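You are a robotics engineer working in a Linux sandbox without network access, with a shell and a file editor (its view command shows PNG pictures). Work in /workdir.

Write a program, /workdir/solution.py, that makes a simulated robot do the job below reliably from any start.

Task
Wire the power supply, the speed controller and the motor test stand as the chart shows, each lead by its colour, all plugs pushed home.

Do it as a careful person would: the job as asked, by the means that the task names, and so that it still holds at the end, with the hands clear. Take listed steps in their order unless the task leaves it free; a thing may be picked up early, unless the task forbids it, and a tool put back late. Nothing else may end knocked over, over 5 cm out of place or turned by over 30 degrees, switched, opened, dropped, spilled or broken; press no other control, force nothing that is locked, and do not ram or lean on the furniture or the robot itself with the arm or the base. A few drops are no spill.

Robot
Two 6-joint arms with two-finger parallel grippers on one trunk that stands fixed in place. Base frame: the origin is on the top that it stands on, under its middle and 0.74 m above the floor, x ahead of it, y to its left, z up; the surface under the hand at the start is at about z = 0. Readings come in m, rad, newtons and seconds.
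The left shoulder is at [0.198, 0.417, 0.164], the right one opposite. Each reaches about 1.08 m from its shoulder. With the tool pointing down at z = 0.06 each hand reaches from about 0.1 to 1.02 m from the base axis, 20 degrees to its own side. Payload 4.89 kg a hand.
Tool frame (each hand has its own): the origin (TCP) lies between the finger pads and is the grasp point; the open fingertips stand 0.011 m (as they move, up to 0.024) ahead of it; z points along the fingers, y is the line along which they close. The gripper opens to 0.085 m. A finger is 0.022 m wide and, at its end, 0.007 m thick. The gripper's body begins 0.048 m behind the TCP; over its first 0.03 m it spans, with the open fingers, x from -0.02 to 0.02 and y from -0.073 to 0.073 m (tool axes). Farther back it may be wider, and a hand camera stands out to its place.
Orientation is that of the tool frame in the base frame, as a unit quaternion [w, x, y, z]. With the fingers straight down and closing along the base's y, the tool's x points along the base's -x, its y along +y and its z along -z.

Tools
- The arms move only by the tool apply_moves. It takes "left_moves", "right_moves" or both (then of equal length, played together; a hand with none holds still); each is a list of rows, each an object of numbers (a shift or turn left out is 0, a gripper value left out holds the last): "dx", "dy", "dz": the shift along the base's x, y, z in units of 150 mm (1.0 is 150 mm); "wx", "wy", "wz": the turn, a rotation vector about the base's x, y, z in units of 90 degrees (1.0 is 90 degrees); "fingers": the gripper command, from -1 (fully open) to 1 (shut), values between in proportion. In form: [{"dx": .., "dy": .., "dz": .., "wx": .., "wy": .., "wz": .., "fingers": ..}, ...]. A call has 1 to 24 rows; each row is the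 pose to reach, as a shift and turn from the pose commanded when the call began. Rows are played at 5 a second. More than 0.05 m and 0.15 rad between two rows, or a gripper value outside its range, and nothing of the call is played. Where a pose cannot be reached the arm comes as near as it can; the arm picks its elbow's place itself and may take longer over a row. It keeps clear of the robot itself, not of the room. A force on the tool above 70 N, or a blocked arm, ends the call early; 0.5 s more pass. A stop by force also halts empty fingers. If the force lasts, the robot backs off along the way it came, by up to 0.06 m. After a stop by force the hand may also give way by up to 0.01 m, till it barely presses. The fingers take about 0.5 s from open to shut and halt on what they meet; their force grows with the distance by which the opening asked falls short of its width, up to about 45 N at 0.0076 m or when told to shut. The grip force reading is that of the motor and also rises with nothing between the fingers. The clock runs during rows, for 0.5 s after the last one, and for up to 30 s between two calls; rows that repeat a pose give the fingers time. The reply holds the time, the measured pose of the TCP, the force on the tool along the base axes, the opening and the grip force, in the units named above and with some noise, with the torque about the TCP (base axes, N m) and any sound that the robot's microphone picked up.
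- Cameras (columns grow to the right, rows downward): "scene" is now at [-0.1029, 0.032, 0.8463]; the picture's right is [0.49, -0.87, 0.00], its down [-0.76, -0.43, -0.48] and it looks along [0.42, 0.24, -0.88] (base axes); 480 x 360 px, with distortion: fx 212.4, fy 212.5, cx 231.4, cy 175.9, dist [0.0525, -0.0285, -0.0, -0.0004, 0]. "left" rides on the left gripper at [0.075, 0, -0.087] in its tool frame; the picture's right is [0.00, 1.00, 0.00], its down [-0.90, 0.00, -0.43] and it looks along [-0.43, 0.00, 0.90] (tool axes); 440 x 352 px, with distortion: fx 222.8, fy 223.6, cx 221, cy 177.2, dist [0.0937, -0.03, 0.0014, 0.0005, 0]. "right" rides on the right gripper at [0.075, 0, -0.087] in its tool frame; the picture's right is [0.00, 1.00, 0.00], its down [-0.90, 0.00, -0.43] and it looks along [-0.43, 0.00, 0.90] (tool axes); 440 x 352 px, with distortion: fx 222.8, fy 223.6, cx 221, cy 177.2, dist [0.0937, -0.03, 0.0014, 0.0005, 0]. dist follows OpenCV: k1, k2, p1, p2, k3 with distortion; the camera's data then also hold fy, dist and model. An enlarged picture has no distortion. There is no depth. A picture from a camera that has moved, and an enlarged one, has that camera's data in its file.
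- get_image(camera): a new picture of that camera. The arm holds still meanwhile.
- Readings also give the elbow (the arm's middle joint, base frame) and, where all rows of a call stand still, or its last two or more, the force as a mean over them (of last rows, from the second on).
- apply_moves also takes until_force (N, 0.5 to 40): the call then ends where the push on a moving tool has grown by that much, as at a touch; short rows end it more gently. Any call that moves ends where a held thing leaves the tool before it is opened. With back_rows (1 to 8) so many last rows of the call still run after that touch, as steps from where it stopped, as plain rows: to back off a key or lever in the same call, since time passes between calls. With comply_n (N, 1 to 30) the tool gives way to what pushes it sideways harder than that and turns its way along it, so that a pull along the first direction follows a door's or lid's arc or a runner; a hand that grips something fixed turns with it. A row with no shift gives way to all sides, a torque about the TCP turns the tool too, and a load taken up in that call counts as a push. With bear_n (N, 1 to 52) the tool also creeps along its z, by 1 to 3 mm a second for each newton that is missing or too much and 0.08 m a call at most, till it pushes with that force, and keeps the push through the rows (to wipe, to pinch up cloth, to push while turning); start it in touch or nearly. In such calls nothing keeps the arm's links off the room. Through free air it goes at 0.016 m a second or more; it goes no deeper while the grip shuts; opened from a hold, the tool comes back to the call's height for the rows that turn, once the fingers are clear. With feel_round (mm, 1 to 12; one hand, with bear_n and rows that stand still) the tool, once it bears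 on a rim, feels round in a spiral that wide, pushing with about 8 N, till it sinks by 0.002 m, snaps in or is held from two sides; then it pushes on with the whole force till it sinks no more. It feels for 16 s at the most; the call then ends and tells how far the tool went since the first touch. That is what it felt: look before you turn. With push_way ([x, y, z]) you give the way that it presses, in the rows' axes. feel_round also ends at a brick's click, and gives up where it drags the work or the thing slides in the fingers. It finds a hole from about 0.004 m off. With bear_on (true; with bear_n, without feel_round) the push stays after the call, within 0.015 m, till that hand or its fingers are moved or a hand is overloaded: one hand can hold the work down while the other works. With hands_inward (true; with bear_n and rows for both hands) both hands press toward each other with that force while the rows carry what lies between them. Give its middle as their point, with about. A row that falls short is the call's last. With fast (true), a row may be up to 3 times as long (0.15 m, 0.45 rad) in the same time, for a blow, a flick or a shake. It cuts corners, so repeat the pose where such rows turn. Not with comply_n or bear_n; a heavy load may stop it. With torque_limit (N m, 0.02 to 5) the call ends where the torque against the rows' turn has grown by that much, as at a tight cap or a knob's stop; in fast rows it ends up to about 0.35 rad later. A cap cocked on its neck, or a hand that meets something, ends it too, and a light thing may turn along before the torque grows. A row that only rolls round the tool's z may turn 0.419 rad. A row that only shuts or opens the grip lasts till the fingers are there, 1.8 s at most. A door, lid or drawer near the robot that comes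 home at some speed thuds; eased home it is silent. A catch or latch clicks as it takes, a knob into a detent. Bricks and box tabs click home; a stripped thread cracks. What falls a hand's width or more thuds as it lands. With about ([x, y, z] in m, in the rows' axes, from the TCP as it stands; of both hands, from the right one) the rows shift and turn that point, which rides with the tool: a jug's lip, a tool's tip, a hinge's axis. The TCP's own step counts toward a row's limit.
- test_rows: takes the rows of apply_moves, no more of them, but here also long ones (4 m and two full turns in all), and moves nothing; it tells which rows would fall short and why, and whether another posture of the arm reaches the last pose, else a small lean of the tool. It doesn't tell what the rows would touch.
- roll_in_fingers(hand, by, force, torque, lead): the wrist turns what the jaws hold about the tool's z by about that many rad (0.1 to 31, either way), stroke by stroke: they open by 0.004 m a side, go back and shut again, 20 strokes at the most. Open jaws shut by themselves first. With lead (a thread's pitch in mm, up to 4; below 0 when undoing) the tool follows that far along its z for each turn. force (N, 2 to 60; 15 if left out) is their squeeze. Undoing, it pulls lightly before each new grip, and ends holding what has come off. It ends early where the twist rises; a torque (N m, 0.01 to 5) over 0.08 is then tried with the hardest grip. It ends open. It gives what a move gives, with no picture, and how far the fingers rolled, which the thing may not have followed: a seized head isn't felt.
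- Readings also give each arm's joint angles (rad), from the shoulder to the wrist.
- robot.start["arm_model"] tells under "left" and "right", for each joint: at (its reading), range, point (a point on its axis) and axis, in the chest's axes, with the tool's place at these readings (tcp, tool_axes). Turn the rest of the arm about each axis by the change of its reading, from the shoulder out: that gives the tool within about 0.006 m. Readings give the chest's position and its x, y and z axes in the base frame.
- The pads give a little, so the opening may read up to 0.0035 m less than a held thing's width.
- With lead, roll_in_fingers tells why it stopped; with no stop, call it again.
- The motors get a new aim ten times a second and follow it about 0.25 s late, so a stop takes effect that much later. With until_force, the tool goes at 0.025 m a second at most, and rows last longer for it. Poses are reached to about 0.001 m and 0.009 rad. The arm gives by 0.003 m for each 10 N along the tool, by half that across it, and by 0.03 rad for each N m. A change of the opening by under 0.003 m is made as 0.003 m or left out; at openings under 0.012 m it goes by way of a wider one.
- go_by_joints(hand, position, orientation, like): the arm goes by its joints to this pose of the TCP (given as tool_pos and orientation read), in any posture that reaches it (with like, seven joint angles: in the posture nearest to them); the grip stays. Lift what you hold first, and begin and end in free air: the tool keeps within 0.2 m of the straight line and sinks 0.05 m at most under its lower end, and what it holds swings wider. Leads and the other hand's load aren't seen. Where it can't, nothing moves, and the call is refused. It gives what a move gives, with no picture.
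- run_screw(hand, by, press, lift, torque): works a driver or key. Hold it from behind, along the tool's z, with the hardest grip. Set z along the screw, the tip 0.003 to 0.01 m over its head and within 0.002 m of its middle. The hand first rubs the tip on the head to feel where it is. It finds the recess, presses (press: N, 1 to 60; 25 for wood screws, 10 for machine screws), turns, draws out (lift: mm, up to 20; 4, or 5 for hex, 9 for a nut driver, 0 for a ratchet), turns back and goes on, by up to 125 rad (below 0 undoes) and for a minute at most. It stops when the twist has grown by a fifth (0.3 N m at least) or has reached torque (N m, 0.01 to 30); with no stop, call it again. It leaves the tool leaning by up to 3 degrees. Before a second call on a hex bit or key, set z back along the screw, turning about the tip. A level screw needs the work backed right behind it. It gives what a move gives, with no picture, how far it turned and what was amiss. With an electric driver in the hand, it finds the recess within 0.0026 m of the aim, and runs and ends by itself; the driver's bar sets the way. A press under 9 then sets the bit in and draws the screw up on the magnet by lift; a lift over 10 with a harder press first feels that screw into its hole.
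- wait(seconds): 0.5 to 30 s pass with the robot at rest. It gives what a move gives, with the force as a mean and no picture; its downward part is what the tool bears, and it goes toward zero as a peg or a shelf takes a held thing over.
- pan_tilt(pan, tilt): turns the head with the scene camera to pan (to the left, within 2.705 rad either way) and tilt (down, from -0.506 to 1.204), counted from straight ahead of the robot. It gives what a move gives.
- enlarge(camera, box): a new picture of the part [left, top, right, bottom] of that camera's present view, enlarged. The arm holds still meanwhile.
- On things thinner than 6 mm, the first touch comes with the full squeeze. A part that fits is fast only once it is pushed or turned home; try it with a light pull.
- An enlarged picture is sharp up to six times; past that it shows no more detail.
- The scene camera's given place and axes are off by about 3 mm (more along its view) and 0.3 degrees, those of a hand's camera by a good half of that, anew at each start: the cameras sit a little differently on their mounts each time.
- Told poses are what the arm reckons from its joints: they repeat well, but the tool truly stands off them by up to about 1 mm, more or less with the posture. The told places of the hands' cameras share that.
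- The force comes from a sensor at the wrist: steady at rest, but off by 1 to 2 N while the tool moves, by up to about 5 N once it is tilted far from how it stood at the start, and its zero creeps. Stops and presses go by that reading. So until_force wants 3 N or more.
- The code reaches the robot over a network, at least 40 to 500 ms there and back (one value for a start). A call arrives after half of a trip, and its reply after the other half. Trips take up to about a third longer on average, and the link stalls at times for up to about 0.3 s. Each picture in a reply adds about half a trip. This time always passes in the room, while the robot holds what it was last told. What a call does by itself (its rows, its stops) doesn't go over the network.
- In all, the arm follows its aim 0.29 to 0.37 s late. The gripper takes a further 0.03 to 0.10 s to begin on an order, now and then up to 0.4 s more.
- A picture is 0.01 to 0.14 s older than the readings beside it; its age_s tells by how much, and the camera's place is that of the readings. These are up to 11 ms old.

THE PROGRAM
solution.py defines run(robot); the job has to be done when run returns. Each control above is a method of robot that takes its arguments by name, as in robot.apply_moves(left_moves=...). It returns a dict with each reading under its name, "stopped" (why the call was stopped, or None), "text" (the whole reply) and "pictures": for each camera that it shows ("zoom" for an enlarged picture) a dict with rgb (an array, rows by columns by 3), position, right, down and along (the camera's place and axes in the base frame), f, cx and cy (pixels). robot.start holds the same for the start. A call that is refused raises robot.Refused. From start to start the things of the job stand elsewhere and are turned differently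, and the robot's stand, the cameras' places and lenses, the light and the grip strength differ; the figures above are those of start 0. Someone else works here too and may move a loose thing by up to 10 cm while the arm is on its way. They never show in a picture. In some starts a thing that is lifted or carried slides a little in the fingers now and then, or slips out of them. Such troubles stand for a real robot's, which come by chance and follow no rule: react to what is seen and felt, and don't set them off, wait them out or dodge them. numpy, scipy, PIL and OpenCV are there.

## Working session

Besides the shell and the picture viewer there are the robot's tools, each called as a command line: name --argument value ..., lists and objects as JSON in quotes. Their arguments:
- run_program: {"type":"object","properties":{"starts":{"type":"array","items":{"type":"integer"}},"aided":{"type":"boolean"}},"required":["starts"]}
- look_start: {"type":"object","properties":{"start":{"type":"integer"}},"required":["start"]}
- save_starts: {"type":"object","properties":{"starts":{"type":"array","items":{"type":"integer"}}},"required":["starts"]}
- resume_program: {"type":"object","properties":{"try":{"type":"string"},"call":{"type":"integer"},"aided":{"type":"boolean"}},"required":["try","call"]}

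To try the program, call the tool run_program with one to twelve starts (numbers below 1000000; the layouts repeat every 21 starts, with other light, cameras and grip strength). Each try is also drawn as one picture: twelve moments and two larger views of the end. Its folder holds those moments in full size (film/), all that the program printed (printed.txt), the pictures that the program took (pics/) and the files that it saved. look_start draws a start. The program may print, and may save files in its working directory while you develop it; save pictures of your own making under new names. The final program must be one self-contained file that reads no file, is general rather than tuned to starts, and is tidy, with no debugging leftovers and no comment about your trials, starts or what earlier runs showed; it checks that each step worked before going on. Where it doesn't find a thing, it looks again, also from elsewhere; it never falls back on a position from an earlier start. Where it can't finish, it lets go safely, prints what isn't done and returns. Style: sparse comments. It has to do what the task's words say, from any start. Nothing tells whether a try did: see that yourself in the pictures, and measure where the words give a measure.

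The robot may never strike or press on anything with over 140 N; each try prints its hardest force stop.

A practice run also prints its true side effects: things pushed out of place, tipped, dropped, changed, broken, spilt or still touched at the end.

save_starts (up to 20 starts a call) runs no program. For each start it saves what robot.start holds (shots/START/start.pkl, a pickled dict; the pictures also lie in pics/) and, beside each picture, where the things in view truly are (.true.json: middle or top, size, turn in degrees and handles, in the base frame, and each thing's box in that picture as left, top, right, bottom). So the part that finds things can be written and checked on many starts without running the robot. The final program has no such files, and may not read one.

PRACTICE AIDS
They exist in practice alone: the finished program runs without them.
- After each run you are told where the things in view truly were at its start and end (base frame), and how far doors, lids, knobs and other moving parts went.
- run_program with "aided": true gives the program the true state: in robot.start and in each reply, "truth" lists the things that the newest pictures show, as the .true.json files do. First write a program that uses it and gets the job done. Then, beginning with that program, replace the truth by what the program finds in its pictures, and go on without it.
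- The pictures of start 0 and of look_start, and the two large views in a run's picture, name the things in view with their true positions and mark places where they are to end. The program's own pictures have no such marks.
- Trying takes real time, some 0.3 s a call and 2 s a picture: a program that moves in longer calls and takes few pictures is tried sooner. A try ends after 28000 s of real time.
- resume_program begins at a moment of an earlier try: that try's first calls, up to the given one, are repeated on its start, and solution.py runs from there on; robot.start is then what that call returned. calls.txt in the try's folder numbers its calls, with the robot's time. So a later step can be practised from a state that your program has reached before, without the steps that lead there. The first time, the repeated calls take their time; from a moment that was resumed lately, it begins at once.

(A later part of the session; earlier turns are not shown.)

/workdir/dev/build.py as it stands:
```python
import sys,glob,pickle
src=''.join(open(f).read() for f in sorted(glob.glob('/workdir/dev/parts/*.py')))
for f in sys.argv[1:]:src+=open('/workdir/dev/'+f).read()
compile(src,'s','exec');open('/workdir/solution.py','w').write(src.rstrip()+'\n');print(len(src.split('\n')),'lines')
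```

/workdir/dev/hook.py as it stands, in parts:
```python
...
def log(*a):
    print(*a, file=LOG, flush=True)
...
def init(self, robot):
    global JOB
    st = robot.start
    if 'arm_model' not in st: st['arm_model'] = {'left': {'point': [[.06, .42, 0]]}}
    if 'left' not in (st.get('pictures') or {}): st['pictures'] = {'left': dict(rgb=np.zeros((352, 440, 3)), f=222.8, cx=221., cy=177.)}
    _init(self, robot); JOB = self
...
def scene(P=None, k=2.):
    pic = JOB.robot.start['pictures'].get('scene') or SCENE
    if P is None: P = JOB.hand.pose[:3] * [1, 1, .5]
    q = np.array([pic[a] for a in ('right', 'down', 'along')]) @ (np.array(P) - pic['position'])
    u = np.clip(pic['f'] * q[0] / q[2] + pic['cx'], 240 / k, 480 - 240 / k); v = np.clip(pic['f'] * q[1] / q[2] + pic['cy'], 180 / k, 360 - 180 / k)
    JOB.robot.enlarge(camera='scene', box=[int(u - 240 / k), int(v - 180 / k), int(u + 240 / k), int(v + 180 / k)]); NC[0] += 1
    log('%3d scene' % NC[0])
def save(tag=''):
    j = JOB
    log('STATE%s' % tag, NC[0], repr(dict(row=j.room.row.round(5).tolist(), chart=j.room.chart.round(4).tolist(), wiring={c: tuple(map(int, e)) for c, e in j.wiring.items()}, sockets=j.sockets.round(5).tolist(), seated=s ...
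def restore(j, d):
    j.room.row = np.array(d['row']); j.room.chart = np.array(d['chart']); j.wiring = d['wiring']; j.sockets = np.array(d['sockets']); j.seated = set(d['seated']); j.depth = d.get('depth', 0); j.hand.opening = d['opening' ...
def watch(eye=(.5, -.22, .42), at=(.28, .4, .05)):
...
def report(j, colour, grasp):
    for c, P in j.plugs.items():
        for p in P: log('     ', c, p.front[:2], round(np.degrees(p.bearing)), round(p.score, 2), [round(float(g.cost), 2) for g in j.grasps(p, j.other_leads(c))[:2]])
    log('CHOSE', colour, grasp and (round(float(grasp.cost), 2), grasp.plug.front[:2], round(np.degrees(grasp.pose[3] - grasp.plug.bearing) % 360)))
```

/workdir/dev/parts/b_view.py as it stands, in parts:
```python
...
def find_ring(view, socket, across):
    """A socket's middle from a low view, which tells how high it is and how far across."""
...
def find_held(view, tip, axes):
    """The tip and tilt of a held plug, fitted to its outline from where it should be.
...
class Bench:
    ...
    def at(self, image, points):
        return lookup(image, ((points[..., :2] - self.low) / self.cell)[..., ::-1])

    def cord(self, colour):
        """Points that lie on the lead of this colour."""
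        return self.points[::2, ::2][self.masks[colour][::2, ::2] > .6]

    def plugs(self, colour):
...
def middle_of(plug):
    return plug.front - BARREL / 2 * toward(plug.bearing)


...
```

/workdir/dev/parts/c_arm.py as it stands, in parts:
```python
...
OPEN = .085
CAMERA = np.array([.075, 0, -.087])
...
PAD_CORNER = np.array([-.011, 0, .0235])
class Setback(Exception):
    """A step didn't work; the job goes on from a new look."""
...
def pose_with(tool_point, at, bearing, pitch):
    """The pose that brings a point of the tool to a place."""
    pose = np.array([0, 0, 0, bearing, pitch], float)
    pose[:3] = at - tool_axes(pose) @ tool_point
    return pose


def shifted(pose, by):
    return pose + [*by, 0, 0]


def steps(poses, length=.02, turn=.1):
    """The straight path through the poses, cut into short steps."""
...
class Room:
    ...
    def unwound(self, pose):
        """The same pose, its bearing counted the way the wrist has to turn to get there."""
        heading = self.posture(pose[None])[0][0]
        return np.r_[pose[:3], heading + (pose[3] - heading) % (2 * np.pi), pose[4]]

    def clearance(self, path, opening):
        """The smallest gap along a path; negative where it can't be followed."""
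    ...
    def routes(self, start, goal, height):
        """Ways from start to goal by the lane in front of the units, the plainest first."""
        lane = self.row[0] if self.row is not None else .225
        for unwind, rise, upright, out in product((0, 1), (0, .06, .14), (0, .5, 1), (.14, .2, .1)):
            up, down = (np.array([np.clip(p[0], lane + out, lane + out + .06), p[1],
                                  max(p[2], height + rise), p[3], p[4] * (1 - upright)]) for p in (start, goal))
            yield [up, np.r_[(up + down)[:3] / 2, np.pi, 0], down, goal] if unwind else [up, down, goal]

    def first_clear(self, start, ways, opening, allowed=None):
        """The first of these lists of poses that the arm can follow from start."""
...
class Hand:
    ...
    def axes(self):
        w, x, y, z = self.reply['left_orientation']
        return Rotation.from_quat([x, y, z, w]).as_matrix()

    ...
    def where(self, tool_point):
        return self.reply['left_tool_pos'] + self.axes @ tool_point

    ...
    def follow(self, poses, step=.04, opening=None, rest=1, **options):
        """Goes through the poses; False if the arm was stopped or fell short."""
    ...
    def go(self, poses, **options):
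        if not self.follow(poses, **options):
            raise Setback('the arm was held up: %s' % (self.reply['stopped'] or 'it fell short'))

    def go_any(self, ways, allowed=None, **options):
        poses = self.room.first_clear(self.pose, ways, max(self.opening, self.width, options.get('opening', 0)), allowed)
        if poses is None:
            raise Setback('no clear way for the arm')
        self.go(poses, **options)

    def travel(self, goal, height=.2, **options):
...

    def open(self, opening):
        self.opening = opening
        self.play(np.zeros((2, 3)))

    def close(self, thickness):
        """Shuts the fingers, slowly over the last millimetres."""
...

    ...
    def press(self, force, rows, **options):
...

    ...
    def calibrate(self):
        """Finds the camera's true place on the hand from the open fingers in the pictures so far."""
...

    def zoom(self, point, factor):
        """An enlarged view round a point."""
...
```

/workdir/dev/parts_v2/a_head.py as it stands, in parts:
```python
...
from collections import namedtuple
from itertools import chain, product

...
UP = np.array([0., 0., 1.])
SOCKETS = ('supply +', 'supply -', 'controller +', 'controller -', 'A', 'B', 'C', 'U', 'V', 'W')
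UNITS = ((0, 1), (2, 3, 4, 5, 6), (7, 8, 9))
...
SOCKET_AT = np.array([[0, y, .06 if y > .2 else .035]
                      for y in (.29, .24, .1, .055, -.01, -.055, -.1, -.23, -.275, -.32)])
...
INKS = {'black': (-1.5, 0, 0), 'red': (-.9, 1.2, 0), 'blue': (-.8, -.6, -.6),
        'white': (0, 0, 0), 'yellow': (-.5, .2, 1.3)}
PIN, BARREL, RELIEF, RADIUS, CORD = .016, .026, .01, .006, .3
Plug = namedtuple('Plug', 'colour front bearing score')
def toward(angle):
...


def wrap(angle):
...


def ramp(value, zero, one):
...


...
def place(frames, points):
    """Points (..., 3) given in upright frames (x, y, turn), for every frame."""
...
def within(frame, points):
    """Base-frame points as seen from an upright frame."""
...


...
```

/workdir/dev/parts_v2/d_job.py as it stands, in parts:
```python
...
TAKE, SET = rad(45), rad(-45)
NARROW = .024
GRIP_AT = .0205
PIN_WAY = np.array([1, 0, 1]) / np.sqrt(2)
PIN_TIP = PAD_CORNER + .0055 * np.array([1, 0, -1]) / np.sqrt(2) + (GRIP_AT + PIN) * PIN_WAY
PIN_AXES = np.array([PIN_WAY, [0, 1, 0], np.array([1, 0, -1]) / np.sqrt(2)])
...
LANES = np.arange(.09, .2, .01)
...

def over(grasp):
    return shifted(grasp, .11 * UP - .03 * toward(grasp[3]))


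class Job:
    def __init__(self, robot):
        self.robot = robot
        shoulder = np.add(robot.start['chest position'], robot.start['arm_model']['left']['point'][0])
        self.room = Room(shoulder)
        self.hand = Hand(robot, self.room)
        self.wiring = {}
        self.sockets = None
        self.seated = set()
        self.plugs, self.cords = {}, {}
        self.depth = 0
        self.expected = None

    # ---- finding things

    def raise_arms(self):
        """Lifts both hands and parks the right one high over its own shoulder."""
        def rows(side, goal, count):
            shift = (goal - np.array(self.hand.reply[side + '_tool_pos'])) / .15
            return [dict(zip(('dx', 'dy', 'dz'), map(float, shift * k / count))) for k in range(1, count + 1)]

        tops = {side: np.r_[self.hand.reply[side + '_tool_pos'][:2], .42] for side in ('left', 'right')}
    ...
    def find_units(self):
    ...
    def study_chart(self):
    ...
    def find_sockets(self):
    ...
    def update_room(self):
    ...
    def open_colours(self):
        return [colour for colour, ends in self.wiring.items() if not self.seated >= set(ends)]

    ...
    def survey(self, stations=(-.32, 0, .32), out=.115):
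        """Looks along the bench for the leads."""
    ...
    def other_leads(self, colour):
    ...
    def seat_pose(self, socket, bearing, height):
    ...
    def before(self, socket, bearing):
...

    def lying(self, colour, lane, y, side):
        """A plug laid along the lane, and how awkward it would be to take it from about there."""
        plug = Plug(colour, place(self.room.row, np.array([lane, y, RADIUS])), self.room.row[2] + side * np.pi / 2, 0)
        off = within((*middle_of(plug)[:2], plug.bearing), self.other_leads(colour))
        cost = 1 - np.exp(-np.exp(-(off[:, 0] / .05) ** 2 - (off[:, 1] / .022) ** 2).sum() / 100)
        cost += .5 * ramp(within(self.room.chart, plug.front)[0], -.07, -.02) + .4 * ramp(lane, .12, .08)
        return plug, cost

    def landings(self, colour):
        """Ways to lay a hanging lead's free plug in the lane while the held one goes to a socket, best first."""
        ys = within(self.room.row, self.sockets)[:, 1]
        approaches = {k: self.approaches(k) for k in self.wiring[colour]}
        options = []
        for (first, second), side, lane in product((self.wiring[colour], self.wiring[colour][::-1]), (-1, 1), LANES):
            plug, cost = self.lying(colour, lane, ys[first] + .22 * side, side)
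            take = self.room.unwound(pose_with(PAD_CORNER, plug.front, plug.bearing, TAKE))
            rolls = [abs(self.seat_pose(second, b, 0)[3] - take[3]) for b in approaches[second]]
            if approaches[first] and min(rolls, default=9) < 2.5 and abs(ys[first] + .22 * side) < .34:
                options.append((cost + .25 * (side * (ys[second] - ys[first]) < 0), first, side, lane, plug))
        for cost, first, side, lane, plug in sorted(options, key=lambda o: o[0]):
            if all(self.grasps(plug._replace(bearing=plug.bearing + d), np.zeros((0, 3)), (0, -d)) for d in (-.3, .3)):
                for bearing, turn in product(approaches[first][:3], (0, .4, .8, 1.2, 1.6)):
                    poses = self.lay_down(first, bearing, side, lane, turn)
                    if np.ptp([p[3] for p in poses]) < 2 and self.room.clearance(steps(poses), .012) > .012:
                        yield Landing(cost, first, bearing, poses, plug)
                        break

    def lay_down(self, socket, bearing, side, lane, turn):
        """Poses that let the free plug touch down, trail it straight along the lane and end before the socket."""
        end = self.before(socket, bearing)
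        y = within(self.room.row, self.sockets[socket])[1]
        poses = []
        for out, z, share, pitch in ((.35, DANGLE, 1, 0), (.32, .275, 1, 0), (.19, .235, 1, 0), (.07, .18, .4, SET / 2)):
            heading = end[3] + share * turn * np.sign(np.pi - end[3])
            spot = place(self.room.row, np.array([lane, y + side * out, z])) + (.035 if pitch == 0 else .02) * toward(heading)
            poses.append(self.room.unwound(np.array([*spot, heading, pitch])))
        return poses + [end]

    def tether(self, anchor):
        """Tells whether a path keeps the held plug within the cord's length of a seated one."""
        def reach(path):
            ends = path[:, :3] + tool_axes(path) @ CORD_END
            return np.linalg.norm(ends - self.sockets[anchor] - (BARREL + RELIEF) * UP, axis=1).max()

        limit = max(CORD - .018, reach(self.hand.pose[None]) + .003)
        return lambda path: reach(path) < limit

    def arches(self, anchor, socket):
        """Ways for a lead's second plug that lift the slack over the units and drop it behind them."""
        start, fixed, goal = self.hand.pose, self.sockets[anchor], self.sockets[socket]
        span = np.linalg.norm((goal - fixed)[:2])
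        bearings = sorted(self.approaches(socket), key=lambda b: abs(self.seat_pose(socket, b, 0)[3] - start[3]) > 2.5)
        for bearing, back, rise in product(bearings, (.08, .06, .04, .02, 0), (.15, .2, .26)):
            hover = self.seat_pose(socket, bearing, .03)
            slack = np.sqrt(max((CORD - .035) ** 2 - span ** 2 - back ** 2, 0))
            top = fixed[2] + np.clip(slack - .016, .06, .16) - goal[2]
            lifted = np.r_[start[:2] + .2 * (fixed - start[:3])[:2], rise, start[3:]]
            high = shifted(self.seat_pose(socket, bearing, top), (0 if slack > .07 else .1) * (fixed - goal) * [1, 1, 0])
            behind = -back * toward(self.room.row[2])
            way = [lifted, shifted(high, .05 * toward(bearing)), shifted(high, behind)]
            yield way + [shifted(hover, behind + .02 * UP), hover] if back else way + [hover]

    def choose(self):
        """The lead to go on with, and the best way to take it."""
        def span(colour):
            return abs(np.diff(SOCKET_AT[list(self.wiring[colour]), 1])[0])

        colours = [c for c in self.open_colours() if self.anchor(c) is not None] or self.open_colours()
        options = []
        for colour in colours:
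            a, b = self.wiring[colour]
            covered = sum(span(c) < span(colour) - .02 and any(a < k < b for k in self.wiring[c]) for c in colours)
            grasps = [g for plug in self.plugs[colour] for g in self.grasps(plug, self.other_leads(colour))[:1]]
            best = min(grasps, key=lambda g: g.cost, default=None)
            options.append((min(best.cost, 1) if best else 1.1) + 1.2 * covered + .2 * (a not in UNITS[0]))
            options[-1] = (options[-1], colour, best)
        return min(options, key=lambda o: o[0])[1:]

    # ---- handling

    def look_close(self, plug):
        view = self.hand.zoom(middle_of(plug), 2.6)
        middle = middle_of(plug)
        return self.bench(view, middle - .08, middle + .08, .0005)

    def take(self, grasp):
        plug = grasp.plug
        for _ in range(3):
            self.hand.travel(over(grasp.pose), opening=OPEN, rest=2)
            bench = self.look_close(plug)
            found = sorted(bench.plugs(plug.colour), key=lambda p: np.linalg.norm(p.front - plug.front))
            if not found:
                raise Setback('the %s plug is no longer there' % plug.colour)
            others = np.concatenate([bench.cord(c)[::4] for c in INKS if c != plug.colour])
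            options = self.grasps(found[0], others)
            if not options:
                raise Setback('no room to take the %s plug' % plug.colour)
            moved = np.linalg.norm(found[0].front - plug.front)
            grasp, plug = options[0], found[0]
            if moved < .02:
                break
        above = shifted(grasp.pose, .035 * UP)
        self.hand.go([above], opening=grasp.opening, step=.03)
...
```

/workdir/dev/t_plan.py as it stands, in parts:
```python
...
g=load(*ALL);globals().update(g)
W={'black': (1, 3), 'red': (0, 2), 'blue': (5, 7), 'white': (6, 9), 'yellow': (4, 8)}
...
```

```bash
cd /workdir/dev && python3 - <<'EOF'
s=open('parts/d_job.py').read()
def cut(a,b,new):
    global s
    i=s.index(a);j=s.index(b,i) if b else len(s);s=s[:i]+new+s[j:]
cut("LANES = ","def over",'''LANES = np.arange(.09, .205, .01)
DANGLE = .36
NOTHING = np.zeros((0, 3))

Grasp = namedtuple('Grasp', 'cost plug pose opening')
Landing = namedtuple('Landing', 'cost socket poses grasp')


''')
cut("        self.seated = set()","    # ---- finding",'''        self.seated = {}
        self.plugs, self.cords = {}, {}
        self.colour = None
        self.misses = dict.fromkeys(INKS, 0)
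        self.shunned = NOTHING

''')
s=s.replace("not self.seated >= set(ends)","not self.seated.keys() >= set(ends)")
cut("    def lying(","    def tether",'''    def lying(self, colour, lane, y, side):
        """A plug laid along the lane, and how awkward it would be to take it from about there."""
        plug = Plug(colour, place(self.room.row, np.array([lane, y, RADIUS])), self.room.row[2] + side * np.pi / 2, 0)
        off = within((*middle_of(plug)[:2], plug.bearing), self.other_leads(colour))
        cost = 1 - np.exp(-np.exp(-(off[:, 0] / .05) ** 2 - (off[:, 1] / .022) ** 2).sum() / 100)
        cost += .5 * ramp(within(self.room.chart, plug.front)[0], -.07, -.02) + .4 * ramp(lane, .12, .08)
        return plug, cost + .5 * (np.linalg.norm(self.shunned - plug.front, axis=1) < .03).sum()

    def easy_grasp(self, plug):
        """The plain grasp of a plug, if it could be taken a little askew as well."""
        if all(self.grasps(plug._replace(bearing=plug.bearing + d), NOTHING, (0, -d)) for d in (-.3, .3)):
            return next(iter(self.grasps(plug, NOTHING, (0,))), None)
        return None

    def landings(self, colour):
        """Ways to lay a hanging lead's free plug in the lane while the held one goes to a socket, best first."""
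        ys = within(self.room.row, self.sockets)[:, 1]
        approaches = {k: self.approaches(k) for k in self.wiring[colour]}
        options = []
        for (first, second), side, lane, reach in product((self.wiring[colour], self.wiring[colour][::-1]),
                                                          (-1, 1), LANES, (.24, .215)):
            out = np.sqrt(reach ** 2 - lane ** 2)
            plug, cost = self.lying(colour, lane, ys[first] + out * side, side)
            take = self.room.unwound(pose_with(PAD_CORNER, plug.front, plug.bearing, TAKE))
            rolls = [abs(self.seat_pose(second, b, 0)[3] - take[3]) for b in approaches[second]]
            if approaches[first] and min(rolls, default=9) < 2.5 and out > .12 and abs(ys[first] + out * side) < .34:
                cost += .25 * (side * (ys[second] - ys[first]) < 0) + .15 * ramp(out, .18, .12)
                options.append((cost, first, lane, out * side, plug))
        for cost, first, lane, out, plug in sorted(options, key=lambda o: o[0]):
            grasp = self.easy_grasp(plug)
            for bearing, turn in product(approaches[first][:3], (0, .4, .8, 1.2, 1.6)) if grasp else ():
                poses = self.trail(first, bearing, lane, out, turn)
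                if np.ptp([p[3] for p in poses]) < 2 and self.room.clearance(steps(poses), .012) > .012:
                    yield Landing(cost, first, poses, grasp)
                    break

    def trail(self, socket, bearing, lane, out, turn):
        """Poses that let the free plug touch down, draw it straight along the lane and end before the socket."""
        end = self.before(socket, bearing)
        y, side = within(self.room.row, self.sockets[socket])[1], np.sign(out)
        poses = []
        for along, z, share, pitch in ((out + .12 * side, DANGLE, 1, 0), (out + .1 * side, .275, 1, 0),
                                       (out - .13 * side, .245, 1, 0), (min(abs(out) - .17, .02) * side, .17, .4, SET / 2)):
            heading = end[3] + share * turn * np.sign(np.pi - end[3])
            spot = place(self.room.row, np.array([lane, y + along, z])) + .02 * toward(heading)
            poses.append(self.room.unwound(np.array([*spot, heading, pitch])))
        return poses + [end]

    def plan_landing(self, colour, start):
        """The best landing that the arm can get to from start, its poses led in by the way there."""
        for landing in islice(self.landings(colour), 12):
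            way = self.room.first_clear(start, self.room.routes(start, landing.poses[0], DANGLE), .012)
            if way is not None:
                return way, landing
        raise Setback('no room to lay the %s lead' % colour)

''')
cut("    def choose(",None,'''    def choose(self):
        """The lead to go on with, and the best way to take it; leads that span others' sockets come last."""
        def span(colour):
            return abs(np.diff(SOCKET_AT[list(self.wiring[colour]), 1])[0])

        colours = self.open_colours()
        options = []
        for colour in colours:
            a, b = self.wiring[colour]
            covered = sum(span(c) < span(colour) - .02 and any(a < k < b for k in self.wiring[c]) for c in colours)
            grasps = [g for plug in self.plugs[colour] for g in self.grasps(plug, self.other_leads(colour))[:1]]
            best = min(grasps, key=lambda g: g.cost, default=None)
            cost = (min(best.cost, 1) if best else 1.1) + 1.2 * covered + .2 * (a not in UNITS[0])
            options.append((cost + .3 * self.misses[colour] - 3 * (self.anchor(colour) is not None), colour, best))
        return min(options, key=lambda o: o[0])[1:]

    def pinches(self, cord, others, middle):
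        """Upright poses that pinch a cord where it runs free, best first; its ends are preferred."""
        spots = []
        for spot in cord[np.unique(np.round(cord / .008), axis=0, return_index=True)[1]]:
            near = cord[np.linalg.norm(cord - spot, axis=1) < .02]
            if len(near) > 25:
                spread, ways = np.linalg.eigh(np.cov(near[:, :2].T))
                frame = np.r_[near.mean(0)[:2], np.arctan2(ways[1, 1], ways[0, 1])]
                if spread[0] < .0028 ** 2 and spread[1] > .009 ** 2:
                    off = np.abs(within(frame, others))
                    cost = min(1, ((off[:, 0] < .017) & (off[:, 1] < .016)).sum() / 8)
                    cost += .3 * min(1, ((off[:, 0] < .03) & (off[:, 1] < .03)).sum() / 20)
                    cost += (np.linalg.norm(self.shunned - spot, axis=1) < .03).sum()
                    spots.append((cost + 4 * abs(np.linalg.norm(frame[:2] - middle[:2]) - .13), frame))
        for _, (x, y, bearing) in sorted(spots, key=lambda s: s[0]):
            poses = [self.room.unwound(np.array([x, y, PAD_CORNER[2] + .0005, bearing + d, 0])) for d in (0, np.pi)]
            for pose in sorted(poses, key=lambda p: abs(p[3] - np.pi)):
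                if min(self.room.clearance(steps([over(pose), shifted(pose, .04 * UP), pose]), PINCH),
                       self.room.clearance(over(pose)[None], OPEN) - .007) > .003:
                    yield pose
                    break

    # ---- handling

    def look_close(self, point):
        return self.bench(self.hand.zoom(point, 2.4), point - .085, point + .085, .0005)

    def close_on(self, pose, opening, thickness):
        self.hand.go([shifted(pose, .035 * UP)], opening=opening, step=.03, rest=0)
        self.hand.go([shifted(pose, .008 * UP), pose], step=.01)
        self.hand.close(thickness)

    def take(self, grasp):
        plug = grasp.plug
        for _ in range(3):
            self.hand.travel(over(grasp.pose), opening=OPEN, rest=2)
            bench = self.look_close(middle_of(plug))
            found = sorted(bench.plugs(plug.colour), key=lambda p: np.linalg.norm(p.front - plug.front))
            if not found:
                raise Setback('the %s plug is not where it should be' % plug.colour)
            others = np.concatenate([bench.cord(c) for c in INKS if c != plug.colour])
            options = self.grasps(found[0], others)
            log('      close', found[0].front, np.degrees(found[0].bearing).round(), round(found[0].score, 2), 'off', (found[0].front - plug.front)[:2], [round(float(g.cost), 2) for g in options[:3]])
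            if not options:
                raise Setback('no room to take the %s plug' % plug.colour)
            moved = np.linalg.norm(found[0].front - plug.front) + .05 * abs(wrap(options[0].pose[3] - grasp.pose[3]))
            grasp, plug = options[0], found[0]
            if moved < .05:
                break
        self.close_on(grasp.pose, grasp.opening, 2 * RADIUS)
        self.check_hold()

    def check_hold(self):
        if not .009 < self.hand.width < .014:
            raise Setback('the fingers do not hold the %s plug alone' % self.colour)

    def sight(self, socket, bearing):
        """With the pin over a socket: its tip in the tool frame, and the socket as this camera sees it."""
        hand = self.hand
        self.check_hold()
        view = hand.zoom(hand.where(PIN_TIP), 4)
        tip, frame, fit = find_held(view, hand.where(PIN_TIP), PIN_AXES @ hand.axes.T)
        ring, clear = find_ring(view, self.sockets[socket], toward(bearing + np.pi / 2))
        log('      held', (frame * [1e3, 1e3, 57, 57]).round(1), round(fit, 2), 'ring', ((ring - self.sockets[socket]) * 1e3).round(1), round(clear, 2))
        if fit < .62:
            raise Setback('the %s plug sits badly in the fingers' % self.colour)
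        return hand.axes.T @ (tip - hand.pose[:3]), ring if clear > .5 else self.sockets[socket]

    def enter(self, socket, bearing):
        """Gets the pin into the socket's mouth; gives the tip, the socket and the force reading in free air."""
        hand, depth = self.hand, 0
        for attempt in range(5):
            if attempt:
                hand.go([shifted(hand.pose, .008 * UP), self.seat_pose(socket, bearing, .014)], step=.01, rest=2)
            tip, ring = self.sight(socket, bearing)
            line = (tip - hand.camera) / np.linalg.norm(tip - hand.camera)
            tip = tip + depth * line
            hand.go([pose_with(tip, ring + .003 * UP, bearing, SET)], step=.006, rest=2)
            zero = hand.force[2]
            for _ in range(3):
                hand.press(zero + 8, 5)
                sunk = (ring - hand.where(tip))[2]
                log('      tip', ((hand.where(tip) - ring) * 1e3).round(1), 'depth %.1f' % (depth * 1e3))
                if sunk > .0035 or hand.force[2] - zero > 4:
                    break
            if sunk < .0035:
                # On the rim, the height of the touch tells how far along the line of sight the tip really is.
                depth += np.clip(sunk / (hand.axes @ line)[2], -.005, .005)
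                if attempt:
                    hand.press(zero + 12, 3, feel_round=5)
            if (ring - hand.where(tip))[2] > .0035:
                return tip, ring, zero
        raise Setback('the %s plug does not find %s' % (self.colour, SOCKETS[socket]))

    def push(self, forces, floor):
        """Presses down ever harder until the plug snaps home or the hand is down at a height."""
        self.hand.sounds.clear()
        for force in forces:
            self.hand.press(force, 6)
            if 'snap' in self.hand.sounds or self.hand.pose[2] < floor:
                break
        return 'snap' in self.hand.sounds

    def seat(self, socket):
        hand, bearing = self.hand, self.hand.pose[3]
        tip, ring, zero = self.enter(socket, bearing)
        home = pose_with(tip, ring - PIN * UP, bearing, SET)
        snapped = self.push(zero + np.array([19, 23, 27, 31, 35]), home[2] - .002)
        log('      tip', ((hand.where(tip) - ring) * 1e3).round(1), snapped)
        if snapped and hand.pose[2] > home[2] + .001:
            hand.press(zero + 16, 4)
        if not snapped:
            # The barrel slides in the fingers: they take the thin neck instead and bear on the shoulder.
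            neck = shifted(pose_with(PIN_TIP, hand.where(tip) * [1, 1, 0] + (ring[2] - PIN) * UP, bearing, SET), .013 * UP)
            hand.open(.018)
            hand.go([shifted(neck, .008 * UP)], step=.006)
            hand.close(.008)
            if not self.push(zero + np.array([22, 28, 34, 40, 46, 46]), neck[2] - .008):
                raise Setback('the %s plug does not snap into %s' % (self.colour, SOCKETS[socket]))
        self.seated[socket] = pose_with(PIN_TIP, hand.where(tip) * [1, 1, 0] + (ring[2] - PIN) * UP, bearing, SET)
        self.update_room()
        hand.open(NARROW)
        hand.go(self.leave(hand.pose), step=.02, rest=0)

    def leave(self, pose):
        """The way out from a seated plug."""
        ahead = toward(pose[3])
        return [shifted(pose, .03 * ahead + .008 * UP), shifted(pose, .05 * ahead + .05 * UP)]

    def unplug(self, socket):
        hand, pose = self.hand, self.seated[socket]
        near, far = self.leave(pose)
        hand.travel(far, opening=NARROW)
        hand.go([near, pose], step=.012, rest=2)
        hand.close(2 * RADIUS)
        self.check_hold()
        hand.go([shifted(pose, .03 * UP)], step=.004)
        self.check_hold()
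        del self.seated[socket]
        self.update_room()

    def first_end(self, way, landing):
        self.hand.go([shifted(self.hand.pose, .035 * UP), *way], step=.03, rest=3)
        self.check_hold()
        bearing = landing.poses[-1][3]
        self.hand.go([*landing.poses[1:], self.seat_pose(landing.socket, bearing, .014)], step=.022, rest=2)
        self.seat(landing.socket)

    def second_end(self, grasp):
        anchor = self.anchor(self.colour)
        socket = sum(self.wiring[self.colour]) - anchor
        self.take(grasp)
        self.hand.go([shifted(self.hand.pose, .03 * UP)], step=.015, rest=0)
        self.hand.go_any(self.arches(anchor, socket), self.tether(anchor), step=.025, rest=2)
        self.seat(socket)

    def draw_out(self):
        """Lifts a lead whose plugs can't be taken by its cord, and lays it out straight where there is room."""
        hand, colour = self.hand, self.colour
        cord = self.cords[colour]
        middle = np.median(cord, 0) if len(cord) else UP
        pose = next(self.pinches(cord, self.other_leads(colour), middle), None)
        if pose is None:
            raise Setback('the %s lead is not within reach' % colour)
        spot = np.r_[pose[:2], RADIUS]
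        hand.travel(over(pose), opening=OPEN, rest=2)
        bench = self.look_close(spot)
        cord = bench.cord(colour)
        pose = next(self.pinches(cord[np.linalg.norm(cord - spot, axis=1) < .05],
                                 np.concatenate([bench.cord(c) for c in INKS if c != colour]), middle), None)
        self.shunned = np.vstack([self.shunned, spot])
        if pose is None:
            raise Setback('the %s cord is not where it should be' % colour)
        places = [(*self.lying(colour, lane, y, side), lane, y, side)
                  for lane, y, side in product(LANES[2::2], np.arange(-.33, .34, .06), (-1, 1)) if side * y > -.1]
        for plug, _, lane, y, side in sorted(places, key=lambda p: p[1] + .3 * np.linalg.norm(p[0].front - spot)):
            poses = [np.r_[place(self.room.row, np.array([lane, y + side * along, z])), np.pi, 0]
                     for along, z in ((.08, DANGLE + .02), (.06, .29), (-.17, .2), (-.29, .06), (-.3, .035))]
            if self.room.clearance(steps(poses), PINCH) > .008 and self.easy_grasp(plug):
                break
        else:
            raise Setback('no room to lay the %s lead' % colour)
        log('DRAW', pose, 'to', plug.front, side)
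        self.close_on(pose, PINCH, .005)
        if not .002 < hand.width < .0085:
            raise Setback('the fingers do not hold the %s cord alone' % colour)
        hand.go([shifted(pose, .035 * UP)], step=.015, rest=0)
        hand.go_any(self.room.routes(hand.pose, poses[0], DANGLE), step=.03, rest=3)
        hand.go(poses[1:], step=.025)
        hand.open(NARROW)
        hand.go([shifted(hand.pose, .1 * UP)], rest=0)

    def wire_next(self):
        self.survey()
        self.colour, grasp = self.choose()
        report(self, self.colour, grasp)
        anchor, misses = self.anchor(self.colour), self.misses[self.colour]
        awkward = grasp is None or (grasp.cost > .9) == (misses % 2 == 0) and (misses > 2 or grasp.cost > .9)
        if anchor is None and awkward:
            return self.draw_out()
        if anchor is None:
            way, landing = self.plan_landing(self.colour, shifted(grasp.pose, .035 * UP))
            self.take(grasp)
        elif grasp is None or misses % 3 == 2:
            self.unplug(anchor)
            way, landing = self.plan_landing(self.colour, shifted(self.hand.pose, .035 * UP))
        else:
            return self.second_end(grasp)
        log('LANDING', round(landing.cost, 2), SOCKETS[landing.socket], landing.grasp.plug.front, np.degrees(landing.grasp.plug.bearing))
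        self.first_end(way, landing)
        save()
        self.second_end(landing.grasp)

    def let_go(self):
        """Sets down what the hand still holds, in the lane nearby, and rises clear."""
        hand = self.hand
        hand.follow([shifted(hand.pose, .03 * UP)], step=.008, opening=0 if hand.holds else NARROW)
        if hand.holds:
            anchor = self.anchor(self.colour)
            y = within(self.room.row, hand.pose[:3] if anchor is None else self.sockets[anchor])[1]
            places = [self.lying(self.colour, lane, y + .14 * side, side) for lane in LANES[::2] for side in (-1, 1)]
            grasps = filter(None, (self.easy_grasp(plug) for plug, _ in sorted(places, key=lambda p: p[1])))
            ways = (way + [shifted(g.pose, .012 * UP)] for g in islice(grasps, 5)
                    for way in chain([[over(g.pose)]], self.room.routes(hand.pose, over(g.pose), .15)))
            poses = self.room.first_clear(hand.pose, ways, hand.width, None if anchor is None else self.tether(anchor))
            if poses is not None:
                hand.follow(poses, step=.025)
            hand.open(NARROW)
            hand.follow([shifted(hand.pose, .08 * UP)], rest=0)
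''')
s=s.replace("NARROW = .024\n","NARROW, PINCH = .024, .018\n")
s=s.replace("            yield way + [shifted(hover, behind + .02 * UP), hover] if back else way + [hover]","            yield way + [shifted(hover, behind + .02 * UP)] * (back > 0) + [hover, self.seat_pose(socket, bearing, .014)]")
open('parts/d_job.py','w').write(s)
s=open('parts/a_head.py').read().replace("chain, product","chain, islice, product");open('parts/a_head.py','w').write(s)
s=open('parts/b_view.py').read()
s=s.replace('''        """Points that lie on the lead of this colour."""
        return self.points[::2, ::2][self.masks[colour][::2, ::2] > .6]''','''        """Points, 2 mm apart, that lie on the lead of this colour."""
        every = round(.002 / self.cell)
        return self.points[::every, ::every][self.masks[colour][::every, ::every] > .6]''');open('parts/b_view.py','w').write(s)
s=open('hook.py').read()
s=s.replace("seated=sorted(map(int, j.seated)), depth=float(j.depth),","seated={int(k): p.round(5).tolist() for k, p in j.seated.items()}, camera=j.hand.camera.round(5).tolist(), colour=j.colour,")
s=s.replace("j.seated = set(d['seated']); j.depth = d.get('depth', 0);","j.seated = {k: np.array(p) for k, p in d['seated'].items()}; j.hand.camera = np.array(d['camera']); j.colour = d['colour'];")
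s=s.replace("dict(rgb=np.zeros((352, 440, 3)), f=222.8, cx=221., cy=177.)","dict(rgb=np.zeros((352, 440, 3)), f=222.8, cx=221., cy=177., position=st['left_tool_pos'])")
open('hook.py','w').write(s)
EOF
cat > x4.py <<'EOF'
def run(robot):
    j=Job(robot);h=j.hand
    j.raise_arms();j.find_units();j.study_chart();h.calibrate();log('mount',(h.camera-CAMERA)*1e3);j.find_sockets()
    try:
        for _ in range(2):
            save();j.wire_next();scene()
    except Setback as e:
        log('SETBACK',e);print(e);scene()
    save()
EOF
sed -i 's/j.seated=set(d\[.seated.\])/j.seated=dict.fromkeys(d["seated"])/' off.py
python3 - <<'EOF'
s=open('/workdir/dev/t_plan.py').read()
a=s.index("        L=next(");
s=s[:a]+'''        if gr is None or gr.cost>.9:
            P=next(j.pinches(j.cords[c],j.other_leads(c),np.median(j.cords[c],0)),None);s+=' pinch %s'%(None if P is None else P.round(2))
        try:way,L=j.plan_landing(c,shifted(gr.pose,.035*UP) if gr else np.array([.38,j.room.row[1],.2,np.pi,0]))
        except Setback:print(s,'NO LANDING');j.seated.update(dict.fromkeys(W[c]));continue
        pl=L.grasp.plug
        s+=' way %d | %-12s b%4.0f land %.2f %s %4.0f turn %4.0f'%(len(way),SOCKETS[L.socket],np.degrees(L.poses[-1][3]),L.cost,(pl.front-[*d['row'][:2],0])[:2].round(2),np.degrees(pl.bearing),np.degrees(L.poses[0][3]))
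        j.seated[L.socket]=None;j.update_room();G=j.grasps(pl,j.other_leads(c));s2=sum(W[c])-L.socket
        at(j,shifted(G[0].pose,.03*UP));r=j.room.first_clear(j.hand.pose,j.arches(L.socket,s2),.012,j.tether(L.socket))
        s+=' | 2nd %.2f '%G[0].cost+('NO WAY' if r is None else 'b%4.0f back %.2f z %.2f %.2f'%(np.degrees(r[-1][3]),r[-1][0]-r[2][0],r[0][2],r[2][2]))
        j.seated[s2]=None;j.update_room();j.cords[c]=np.zeros((0,3));print(s,'%.1fs'%(time.time()-t))
'''
open('/workdir/dev/t_plan.py','w').write(s)
EOF
python3 t_plan.py 2>&1 | cut -c1-190
```

```text
== start 0 row 0.44 chart [0.48 0.49 0.  ]
red    grasp 0.00 way 3 | supply +     b 360 land 0.39 [0.13 0.12]  -90 turn  360 | 2nd 0.12 b 360 back 0.08 z 0.15 0.26 0.4s
black  grasp 0.08 way 3 | supply -     b 360 land 0.10 [0.12 0.03]  -90 turn  360 | 2nd 0.00 b 360 back 0.08 z 0.15 0.26 0.4s
blue   grasp 0.00 way 3 | B            b 360 land 0.26 [0.13 0.15]   90 turn  360 | 2nd 0.00 b   0 back 0.08 z 0.15 0.24 0.3s
white  grasp 0.00 way 3 | C            b 350 land 0.25 [0.15 0.09]   90 turn  350 | 2nd 0.00 b  30 back 0.08 z 0.15 0.19 0.3s
yellow grasp 0.05 way 3 | A            b 360 land 0.25 [0.13 0.19]   90 turn  360 | 2nd 0.00 b   0 back 0.06 z 0.15 0.14 0.3s
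== start 10 row 0.29 chart [0.5  0.3  0.14]
red    grasp 0.00 way 3 | controller + b 360 land 0.28 [ 0.14 -0.09]  -90 turn  314 | 2nd 0.00 b 360 back 0.08 z 0.15 0.23 0.4s
black  grasp 0.07 way 3 | supply -     b 360 land 0.08 [0.17 0.07]  -90 turn  337 | 2nd 0.00 b 350 back 0.06 z 0.15 0.27 0.4s
blue   grasp 0.00 way 3 | U            b   0 land 0.02 [ 0.16 -0.05]   90 turn   23 | 2nd 0.00 b  10 back 0.06 z 0.15 0.24 0.4s
white  grasp 0.04 way 3 | W            b  30 land 0.00 [ 0.16 -0.14]   90 turn   30 | 2nd 0.00 b   0 back 0.08 z 0.15 0.19 0.3s
yellow grasp 0.36 way 3 | V            b   0 land 0.00 [ 0.13 -0.07]   90 turn   23 | 2nd 0.00 b  30 back 0.00 z 0.15 0.14 0.4s
== start 11 row 0.24 chart [0.45 0.27 0.03]
red    grasp 0.30 way 3 | supply +     b 360 land 0.36 [0.12 0.11]  -90 turn  337 | 2nd 0.05 b 350 back 0.06 z 0.15 0.26 0.4s
black  grasp 0.40 way 3 | supply -     b 360 land 0.18 [0.12 0.06]  -90 turn  314 | 2nd 0.00 b 340 back 0.06 z 0.15 0.27 0.3s
blue   grasp 0.00 way 3 | U            b   0 land 0.15 [ 0.16 -0.09]   90 turn   23 | 2nd 0.00 b   0 back 0.08 z 0.15 0.24 0.4s
white  grasp 0.00 way 3 | W            b  30 land 0.02 [ 0.16 -0.14]   90 turn   30 | 2nd 0.00 b   0 back 0.08 z 0.15 0.19 0.3s
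yellow grasp 0.00 way 3 | V            b   0 land 0.00 [ 0.13 -0.07]   90 turn   23 | 2nd 0.00 b  10 back 0.06 z 0.15 0.14 0.3s
== start 12 row 0.14 chart [0.5  0.16 0.05]
blue   grasp 0.17 way 3 | U            b   0 land 0.01 [ 0.15 -0.04]   90 turn    0 | 2nd 0.00 b   0 back 0.08 z 0.15 0.24 0.4s
black  grasp 0.40 way 3 | controller - b   0 land 0.26 [ 0.16 -0.12]  -90 turn    0 | 2nd 0.00 b 360 back 0.04 z 0.15 0.24 0.4s
white  grasp 0.00 way 3 | W            b  30 land 0.05 [ 0.17 -0.15]   90 turn   30 | 2nd 0.00 b   0 back 0.08 z 0.15 0.19 0.4s
yellow grasp 0.00 way 3 | V            b   0 land 0.00 [ 0.12 -0.07]   90 turn    0 | 2nd 0.00 b   0 back 0.06 z 0.15 0.14 0.4s
red    grasp 0.40 way 3 | controller + b  10 land 0.25 [ 0.13 -0.1 ]  -90 turn   10 | 2nd 0.00 b 360 back 0.04 z 0.15 0.24 0.4s
== start 14 row 0.44 chart [0.45 0.3  0.02]
red    grasp 0.12 way 3 | controller + b 360 land 0.45 [ 0.13 -0.1 ]  -90 turn  337 | 2nd 0.53 b 360 back 0.08 z 0.15 0.23 0.5s
black  grasp 0.29 way 3 | supply -     b 360 land 0.23 [0.11 0.06]  -90 turn  360 | 2nd 0.07 b 360 back 0.08 z 0.15 0.26 0.4s
blue   grasp 0.10 way 3 | B            b 360 land 0.60 [0.13 0.15]   90 turn  360 | 2nd 1.30 b   0 back 0.08 z 0.15 0.24 0.3s
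white  grasp 0.10 way 3 | C            b 350 land 0.25 [0.15 0.09]   90 turn  350 | 2nd 0.00 b  30 back 0.08 z 0.15 0.19 0.3s
yellow grasp 0.20 way 3 | A            b 360 land 0.25 [0.13 0.19]   90 turn  360 | 2nd 0.00 b   0 back 0.06 z 0.15 0.14 0.3s
== start 19 row 0.39 chart [0.5  0.35 0.17]
red    grasp 0.00 way 3 | supply +     b 360 land 0.06 [0.16 0.11]  -90 turn  360 | 2nd 0.00 b 360 back 0.08 z 0.15 0.26 0.5s
blue   grasp 0.42 way 3 | B            b 350 land 0.29 [0.17 0.11]   90 turn  350 | 2nd 0.00 b   0 back 0.08 z 0.15 0.24 0.4s
white  grasp 0.17 way 3 | W            b  30 land 0.05 [ 0.16 -0.14]   90 turn   30 | 2nd 0.04 b 330 back 0.08 z 0.15 0.19 0.4s
yellow grasp 0.00 way 3 | A            b 360 land 0.25 [0.15 0.18]   90 turn  360 | 2nd 0.00 b   0 back 0.06 z 0.15 0.14 0.3s
black  grasp NONE pinch [0.27 0.76 0.02 1.59 0.  ] way 3 | supply -     b 360 land 0.00 [0.13 0.04]  -90 turn  337 | 2nd 0.00 b 360 back 0.06 z 0.15 0.27 0.5s
== start 2 row 0.34 chart [0.47 0.25 0.11]
red    grasp 0.01 way 3 | supply +     b 360 land 0.17 [0.15 0.14]  -90 turn  360 | 2nd 0.00 b 360 back 0.06 z 0.15 0.26 0.6s
blue   grasp 0.09 way 3 | U            b   0 land 0.00 [ 0.15 -0.04]   90 turn   46 | 2nd 0.00 b  30 back 0.00 z 0.15 0.24 0.5s
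white  grasp 0.06 way 3 | W            b  30 land 0.00 [ 0.12 -0.11]   90 turn   30 | 2nd 0.00 b  10 back 0.06 z 0.15 0.20 0.3s
black  grasp 0.72 way 3 | supply -     b 360 land 0.01 [0.15 0.05]  -90 turn  337 | 2nd 0.00 b 360 back 0.04 z 0.15 0.27 0.4s
yellow grasp NONE pinch None way 3 | A            b 350 land 0.25 [0.13 0.19]   90 turn  350 | 2nd 0.00 b   0 back 0.06 z 0.15 0.14 0.4s
== start 3 row 0.39 chart [ 0.46  0.3  -0.14]
red    grasp 0.03 way 3 | supply +     b 360 land 0.09 [0.12 0.11]  -90 turn  360 | 2nd 0.05 b 360 back 0.08 z 0.15 0.26 0.5s
blue   grasp 0.23 way 3 | B            b 350 land 0.35 [0.12 0.12]   90 turn  350 | 2nd 0.00 b   0 back 0.08 z 0.15 0.24 0.3s
white  grasp 0.00 way 3 | W            b  30 land 0.01 [ 0.14 -0.13]   90 turn   30 | 2nd 0.00 b 330 back 0.08 z 0.15 0.19 0.4s
black  grasp 0.72 way 3 | supply -     b 360 land 0.00 [0.15 0.05]  -90 turn  360 | 2nd 0.00 b 360 back 0.06 z 0.15 0.27 0.4s
yellow grasp NONE pinch [0.3  0.25 0.02 1.87 0.  ] way 3 | A            b 360 land 0.25 [0.13 0.19]   90 turn  360 | 2nd 0.00 b   0 back 0.06 z 0.15 0.14 0.4s
== start 4 row 0.44 chart [ 0.45  0.35 -0.08]
black  grasp 0.00 way 3 | supply -     b 360 land 0.24 [0.11 0.03]  -90 turn  360 | 2nd 0.00 b 360 back 0.08 z 0.15 0.26 0.5s
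red    grasp 0.45 way 3 | supply +     b 360 land 0.24 [0.1  0.07]  -90 turn  360 | 2nd 0.00 b 360 back 0.08 z 0.15 0.26 0.4s
blue   grasp 0.00 way 3 | B            b 360 land 0.39 [0.18 0.1 ]   90 turn  314 | 2nd 0.00 b   0 back 0.08 z 0.15 0.24 0.4s
white  grasp 0.00 way 3 | C            b 350 land 0.25 [0.15 0.09]   90 turn  350 | 2nd 0.00 b  30 back 0.08 z 0.15 0.19 0.3s
yellow grasp 0.00 way 3 | A            b 360 land 0.25 [0.13 0.19]   90 turn  360 | 2nd 0.00 b   0 back 0.06 z 0.15 0.14 0.3s
== start 5 row 0.44 chart [ 0.48  0.33 -0.24]
red    grasp 0.00 way 3 | supply +     b 360 land 0.04 [0.12 0.11]  -90 turn  360 | 2nd 0.05 b 360 back 0.08 z 0.15 0.26 0.5s
black  grasp 0.85 way 3 | supply -     b 360 land 0.07 [0.12 0.06]  -90 turn  360 | 2nd 0.00 b 360 back 0.08 z 0.15 0.26 0.4s
blue   grasp 0.00 way 3 | B            b 360 land 0.34 [0.13 0.15]   90 turn  360 | 2nd 0.00 b   0 back 0.08 z 0.15 0.24 0.4s
white  grasp 0.00 way 3 | C            b 350 land 0.25 [0.15 0.09]   90 turn  350 | 2nd 0.00 b  30 back 0.08 z 0.15 0.19 0.3s
yellow grasp 0.34 way 3 | A            b 360 land 0.25 [0.13 0.19]   90 turn  360 | 2nd 0.00 b   0 back 0.06 z 0.15 0.14 0.3s
== start 7 row 0.24 chart [0.46 0.3  0.09]
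red    grasp 0.00 way 3 | supply +     b 360 land 0.09 [0.13 0.09]  -90 turn  337 | 2nd 0.00 b 350 back 0.06 z 0.15 0.26 0.4s
black  grasp 0.27 way 3 | supply -     b 360 land 0.09 [0.14 0.05]  -90 turn  314 | 2nd 0.00 b 330 back 0.08 z 0.15 0.26 0.4s
blue   grasp 0.00 way 3 | U            b   0 land 0.02 [ 0.15 -0.04]   90 turn   23 | 2nd 0.01 b   0 back 0.08 z 0.15 0.24 0.4s
white  grasp 0.28 way 3 | W            b  30 land 0.00 [ 0.15 -0.13]   90 turn   30 | 2nd 0.00 b   0 back 0.08 z 0.15 0.19 0.3s
yellow grasp 0.19 way 3 | V            b   0 land 0.00 [ 0.13 -0.07]   90 turn   23 | 2nd 0.00 b  10 back 0.06 z 0.15 0.14 0.3s
== start 8 row 0.04 chart [0.51 0.11 0.09]
red    grasp 0.00 way 3 | controller + b   0 land 0.61 [ 0.12 -0.08]  -90 turn    0 | 2nd 0.12 b 350 back 0.06 z 0.15 0.24 0.4s
blue   grasp 0.85 way 3 | U            b   0 land 0.10 [ 0.19 -0.08]   90 turn    0 | 2nd 0.00 b   0 back 0.08 z 0.15 0.24 0.4s
white  grasp 0.07 way 3 | W            b  30 land 0.13 [ 0.18 -0.16]   90 turn   30 | 2nd 0.74 b   0 back 0.08 z 0.15 0.19 0.3s
yellow grasp 0.00 way 3 | V            b   0 land 0.00 [ 0.14 -0.08]   90 turn    0 | 2nd 0.00 b   0 back 0.06 z 0.15 0.14 0.4s
black  grasp NONE pinch [0.29 0.2  0.02 1.61 0.  ] way 3 | controller - b   0 land 0.00 [0.13 0.26]   90 turn   46 | 2nd 0.00 b  30 back 0.00 z 0.15 0.24 0.4s
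```

```bash
cd /workdir/dev && python3 - <<'EOF'
s=open('parts/d_job.py').read()
def cut(a,b,new):
    global s
    i=s.index(a);j=s.index(b,i) if b else len(s);s=s[:i]+new+s[j:]
cut("    def first_end(","    def second_end",'''    def first_end(self):
        """Seats the held plug of a loose lead; tells how the other one should then be taken."""
        hand = self.hand
        lifted = shifted(hand.pose, .035 * UP)
        way, landing = self.plan_landing(self.colour, lifted)
        log('LANDING', round(landing.cost, 2), SOCKETS[landing.socket], landing.grasp.plug.front, np.degrees(landing.grasp.plug.bearing))
        hand.go([shifted(hand.pose, .012 * UP), lifted, *way], step=.03, rest=3)
        self.check_hold()
        hand.go([*landing.poses[1:], self.seat_pose(landing.socket, landing.poses[-1][3], .014)], step=.022, rest=2)
        self.seat(landing.socket)
        save()
        return landing.grasp

''')
cut("        anchor, misses = self.anchor","    def let_go",'''        anchor, misses = self.anchor(self.colour), self.misses[self.colour]
        if anchor is None:
            if grasp is None or (misses % 2 == 0 if grasp.cost > .9 else misses % 4 == 3):
                return self.draw_out()
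            self.take(grasp)
            grasp = self.first_end()
        elif grasp is None or misses % 4 == 3:
            self.unplug(anchor)
            grasp = self.first_end()
        self.second_end(grasp)

''')
open('parts/d_job.py','w').write(s)
EOF
python3 build.py hook.py x4.py
```

```text
1158 lines
```

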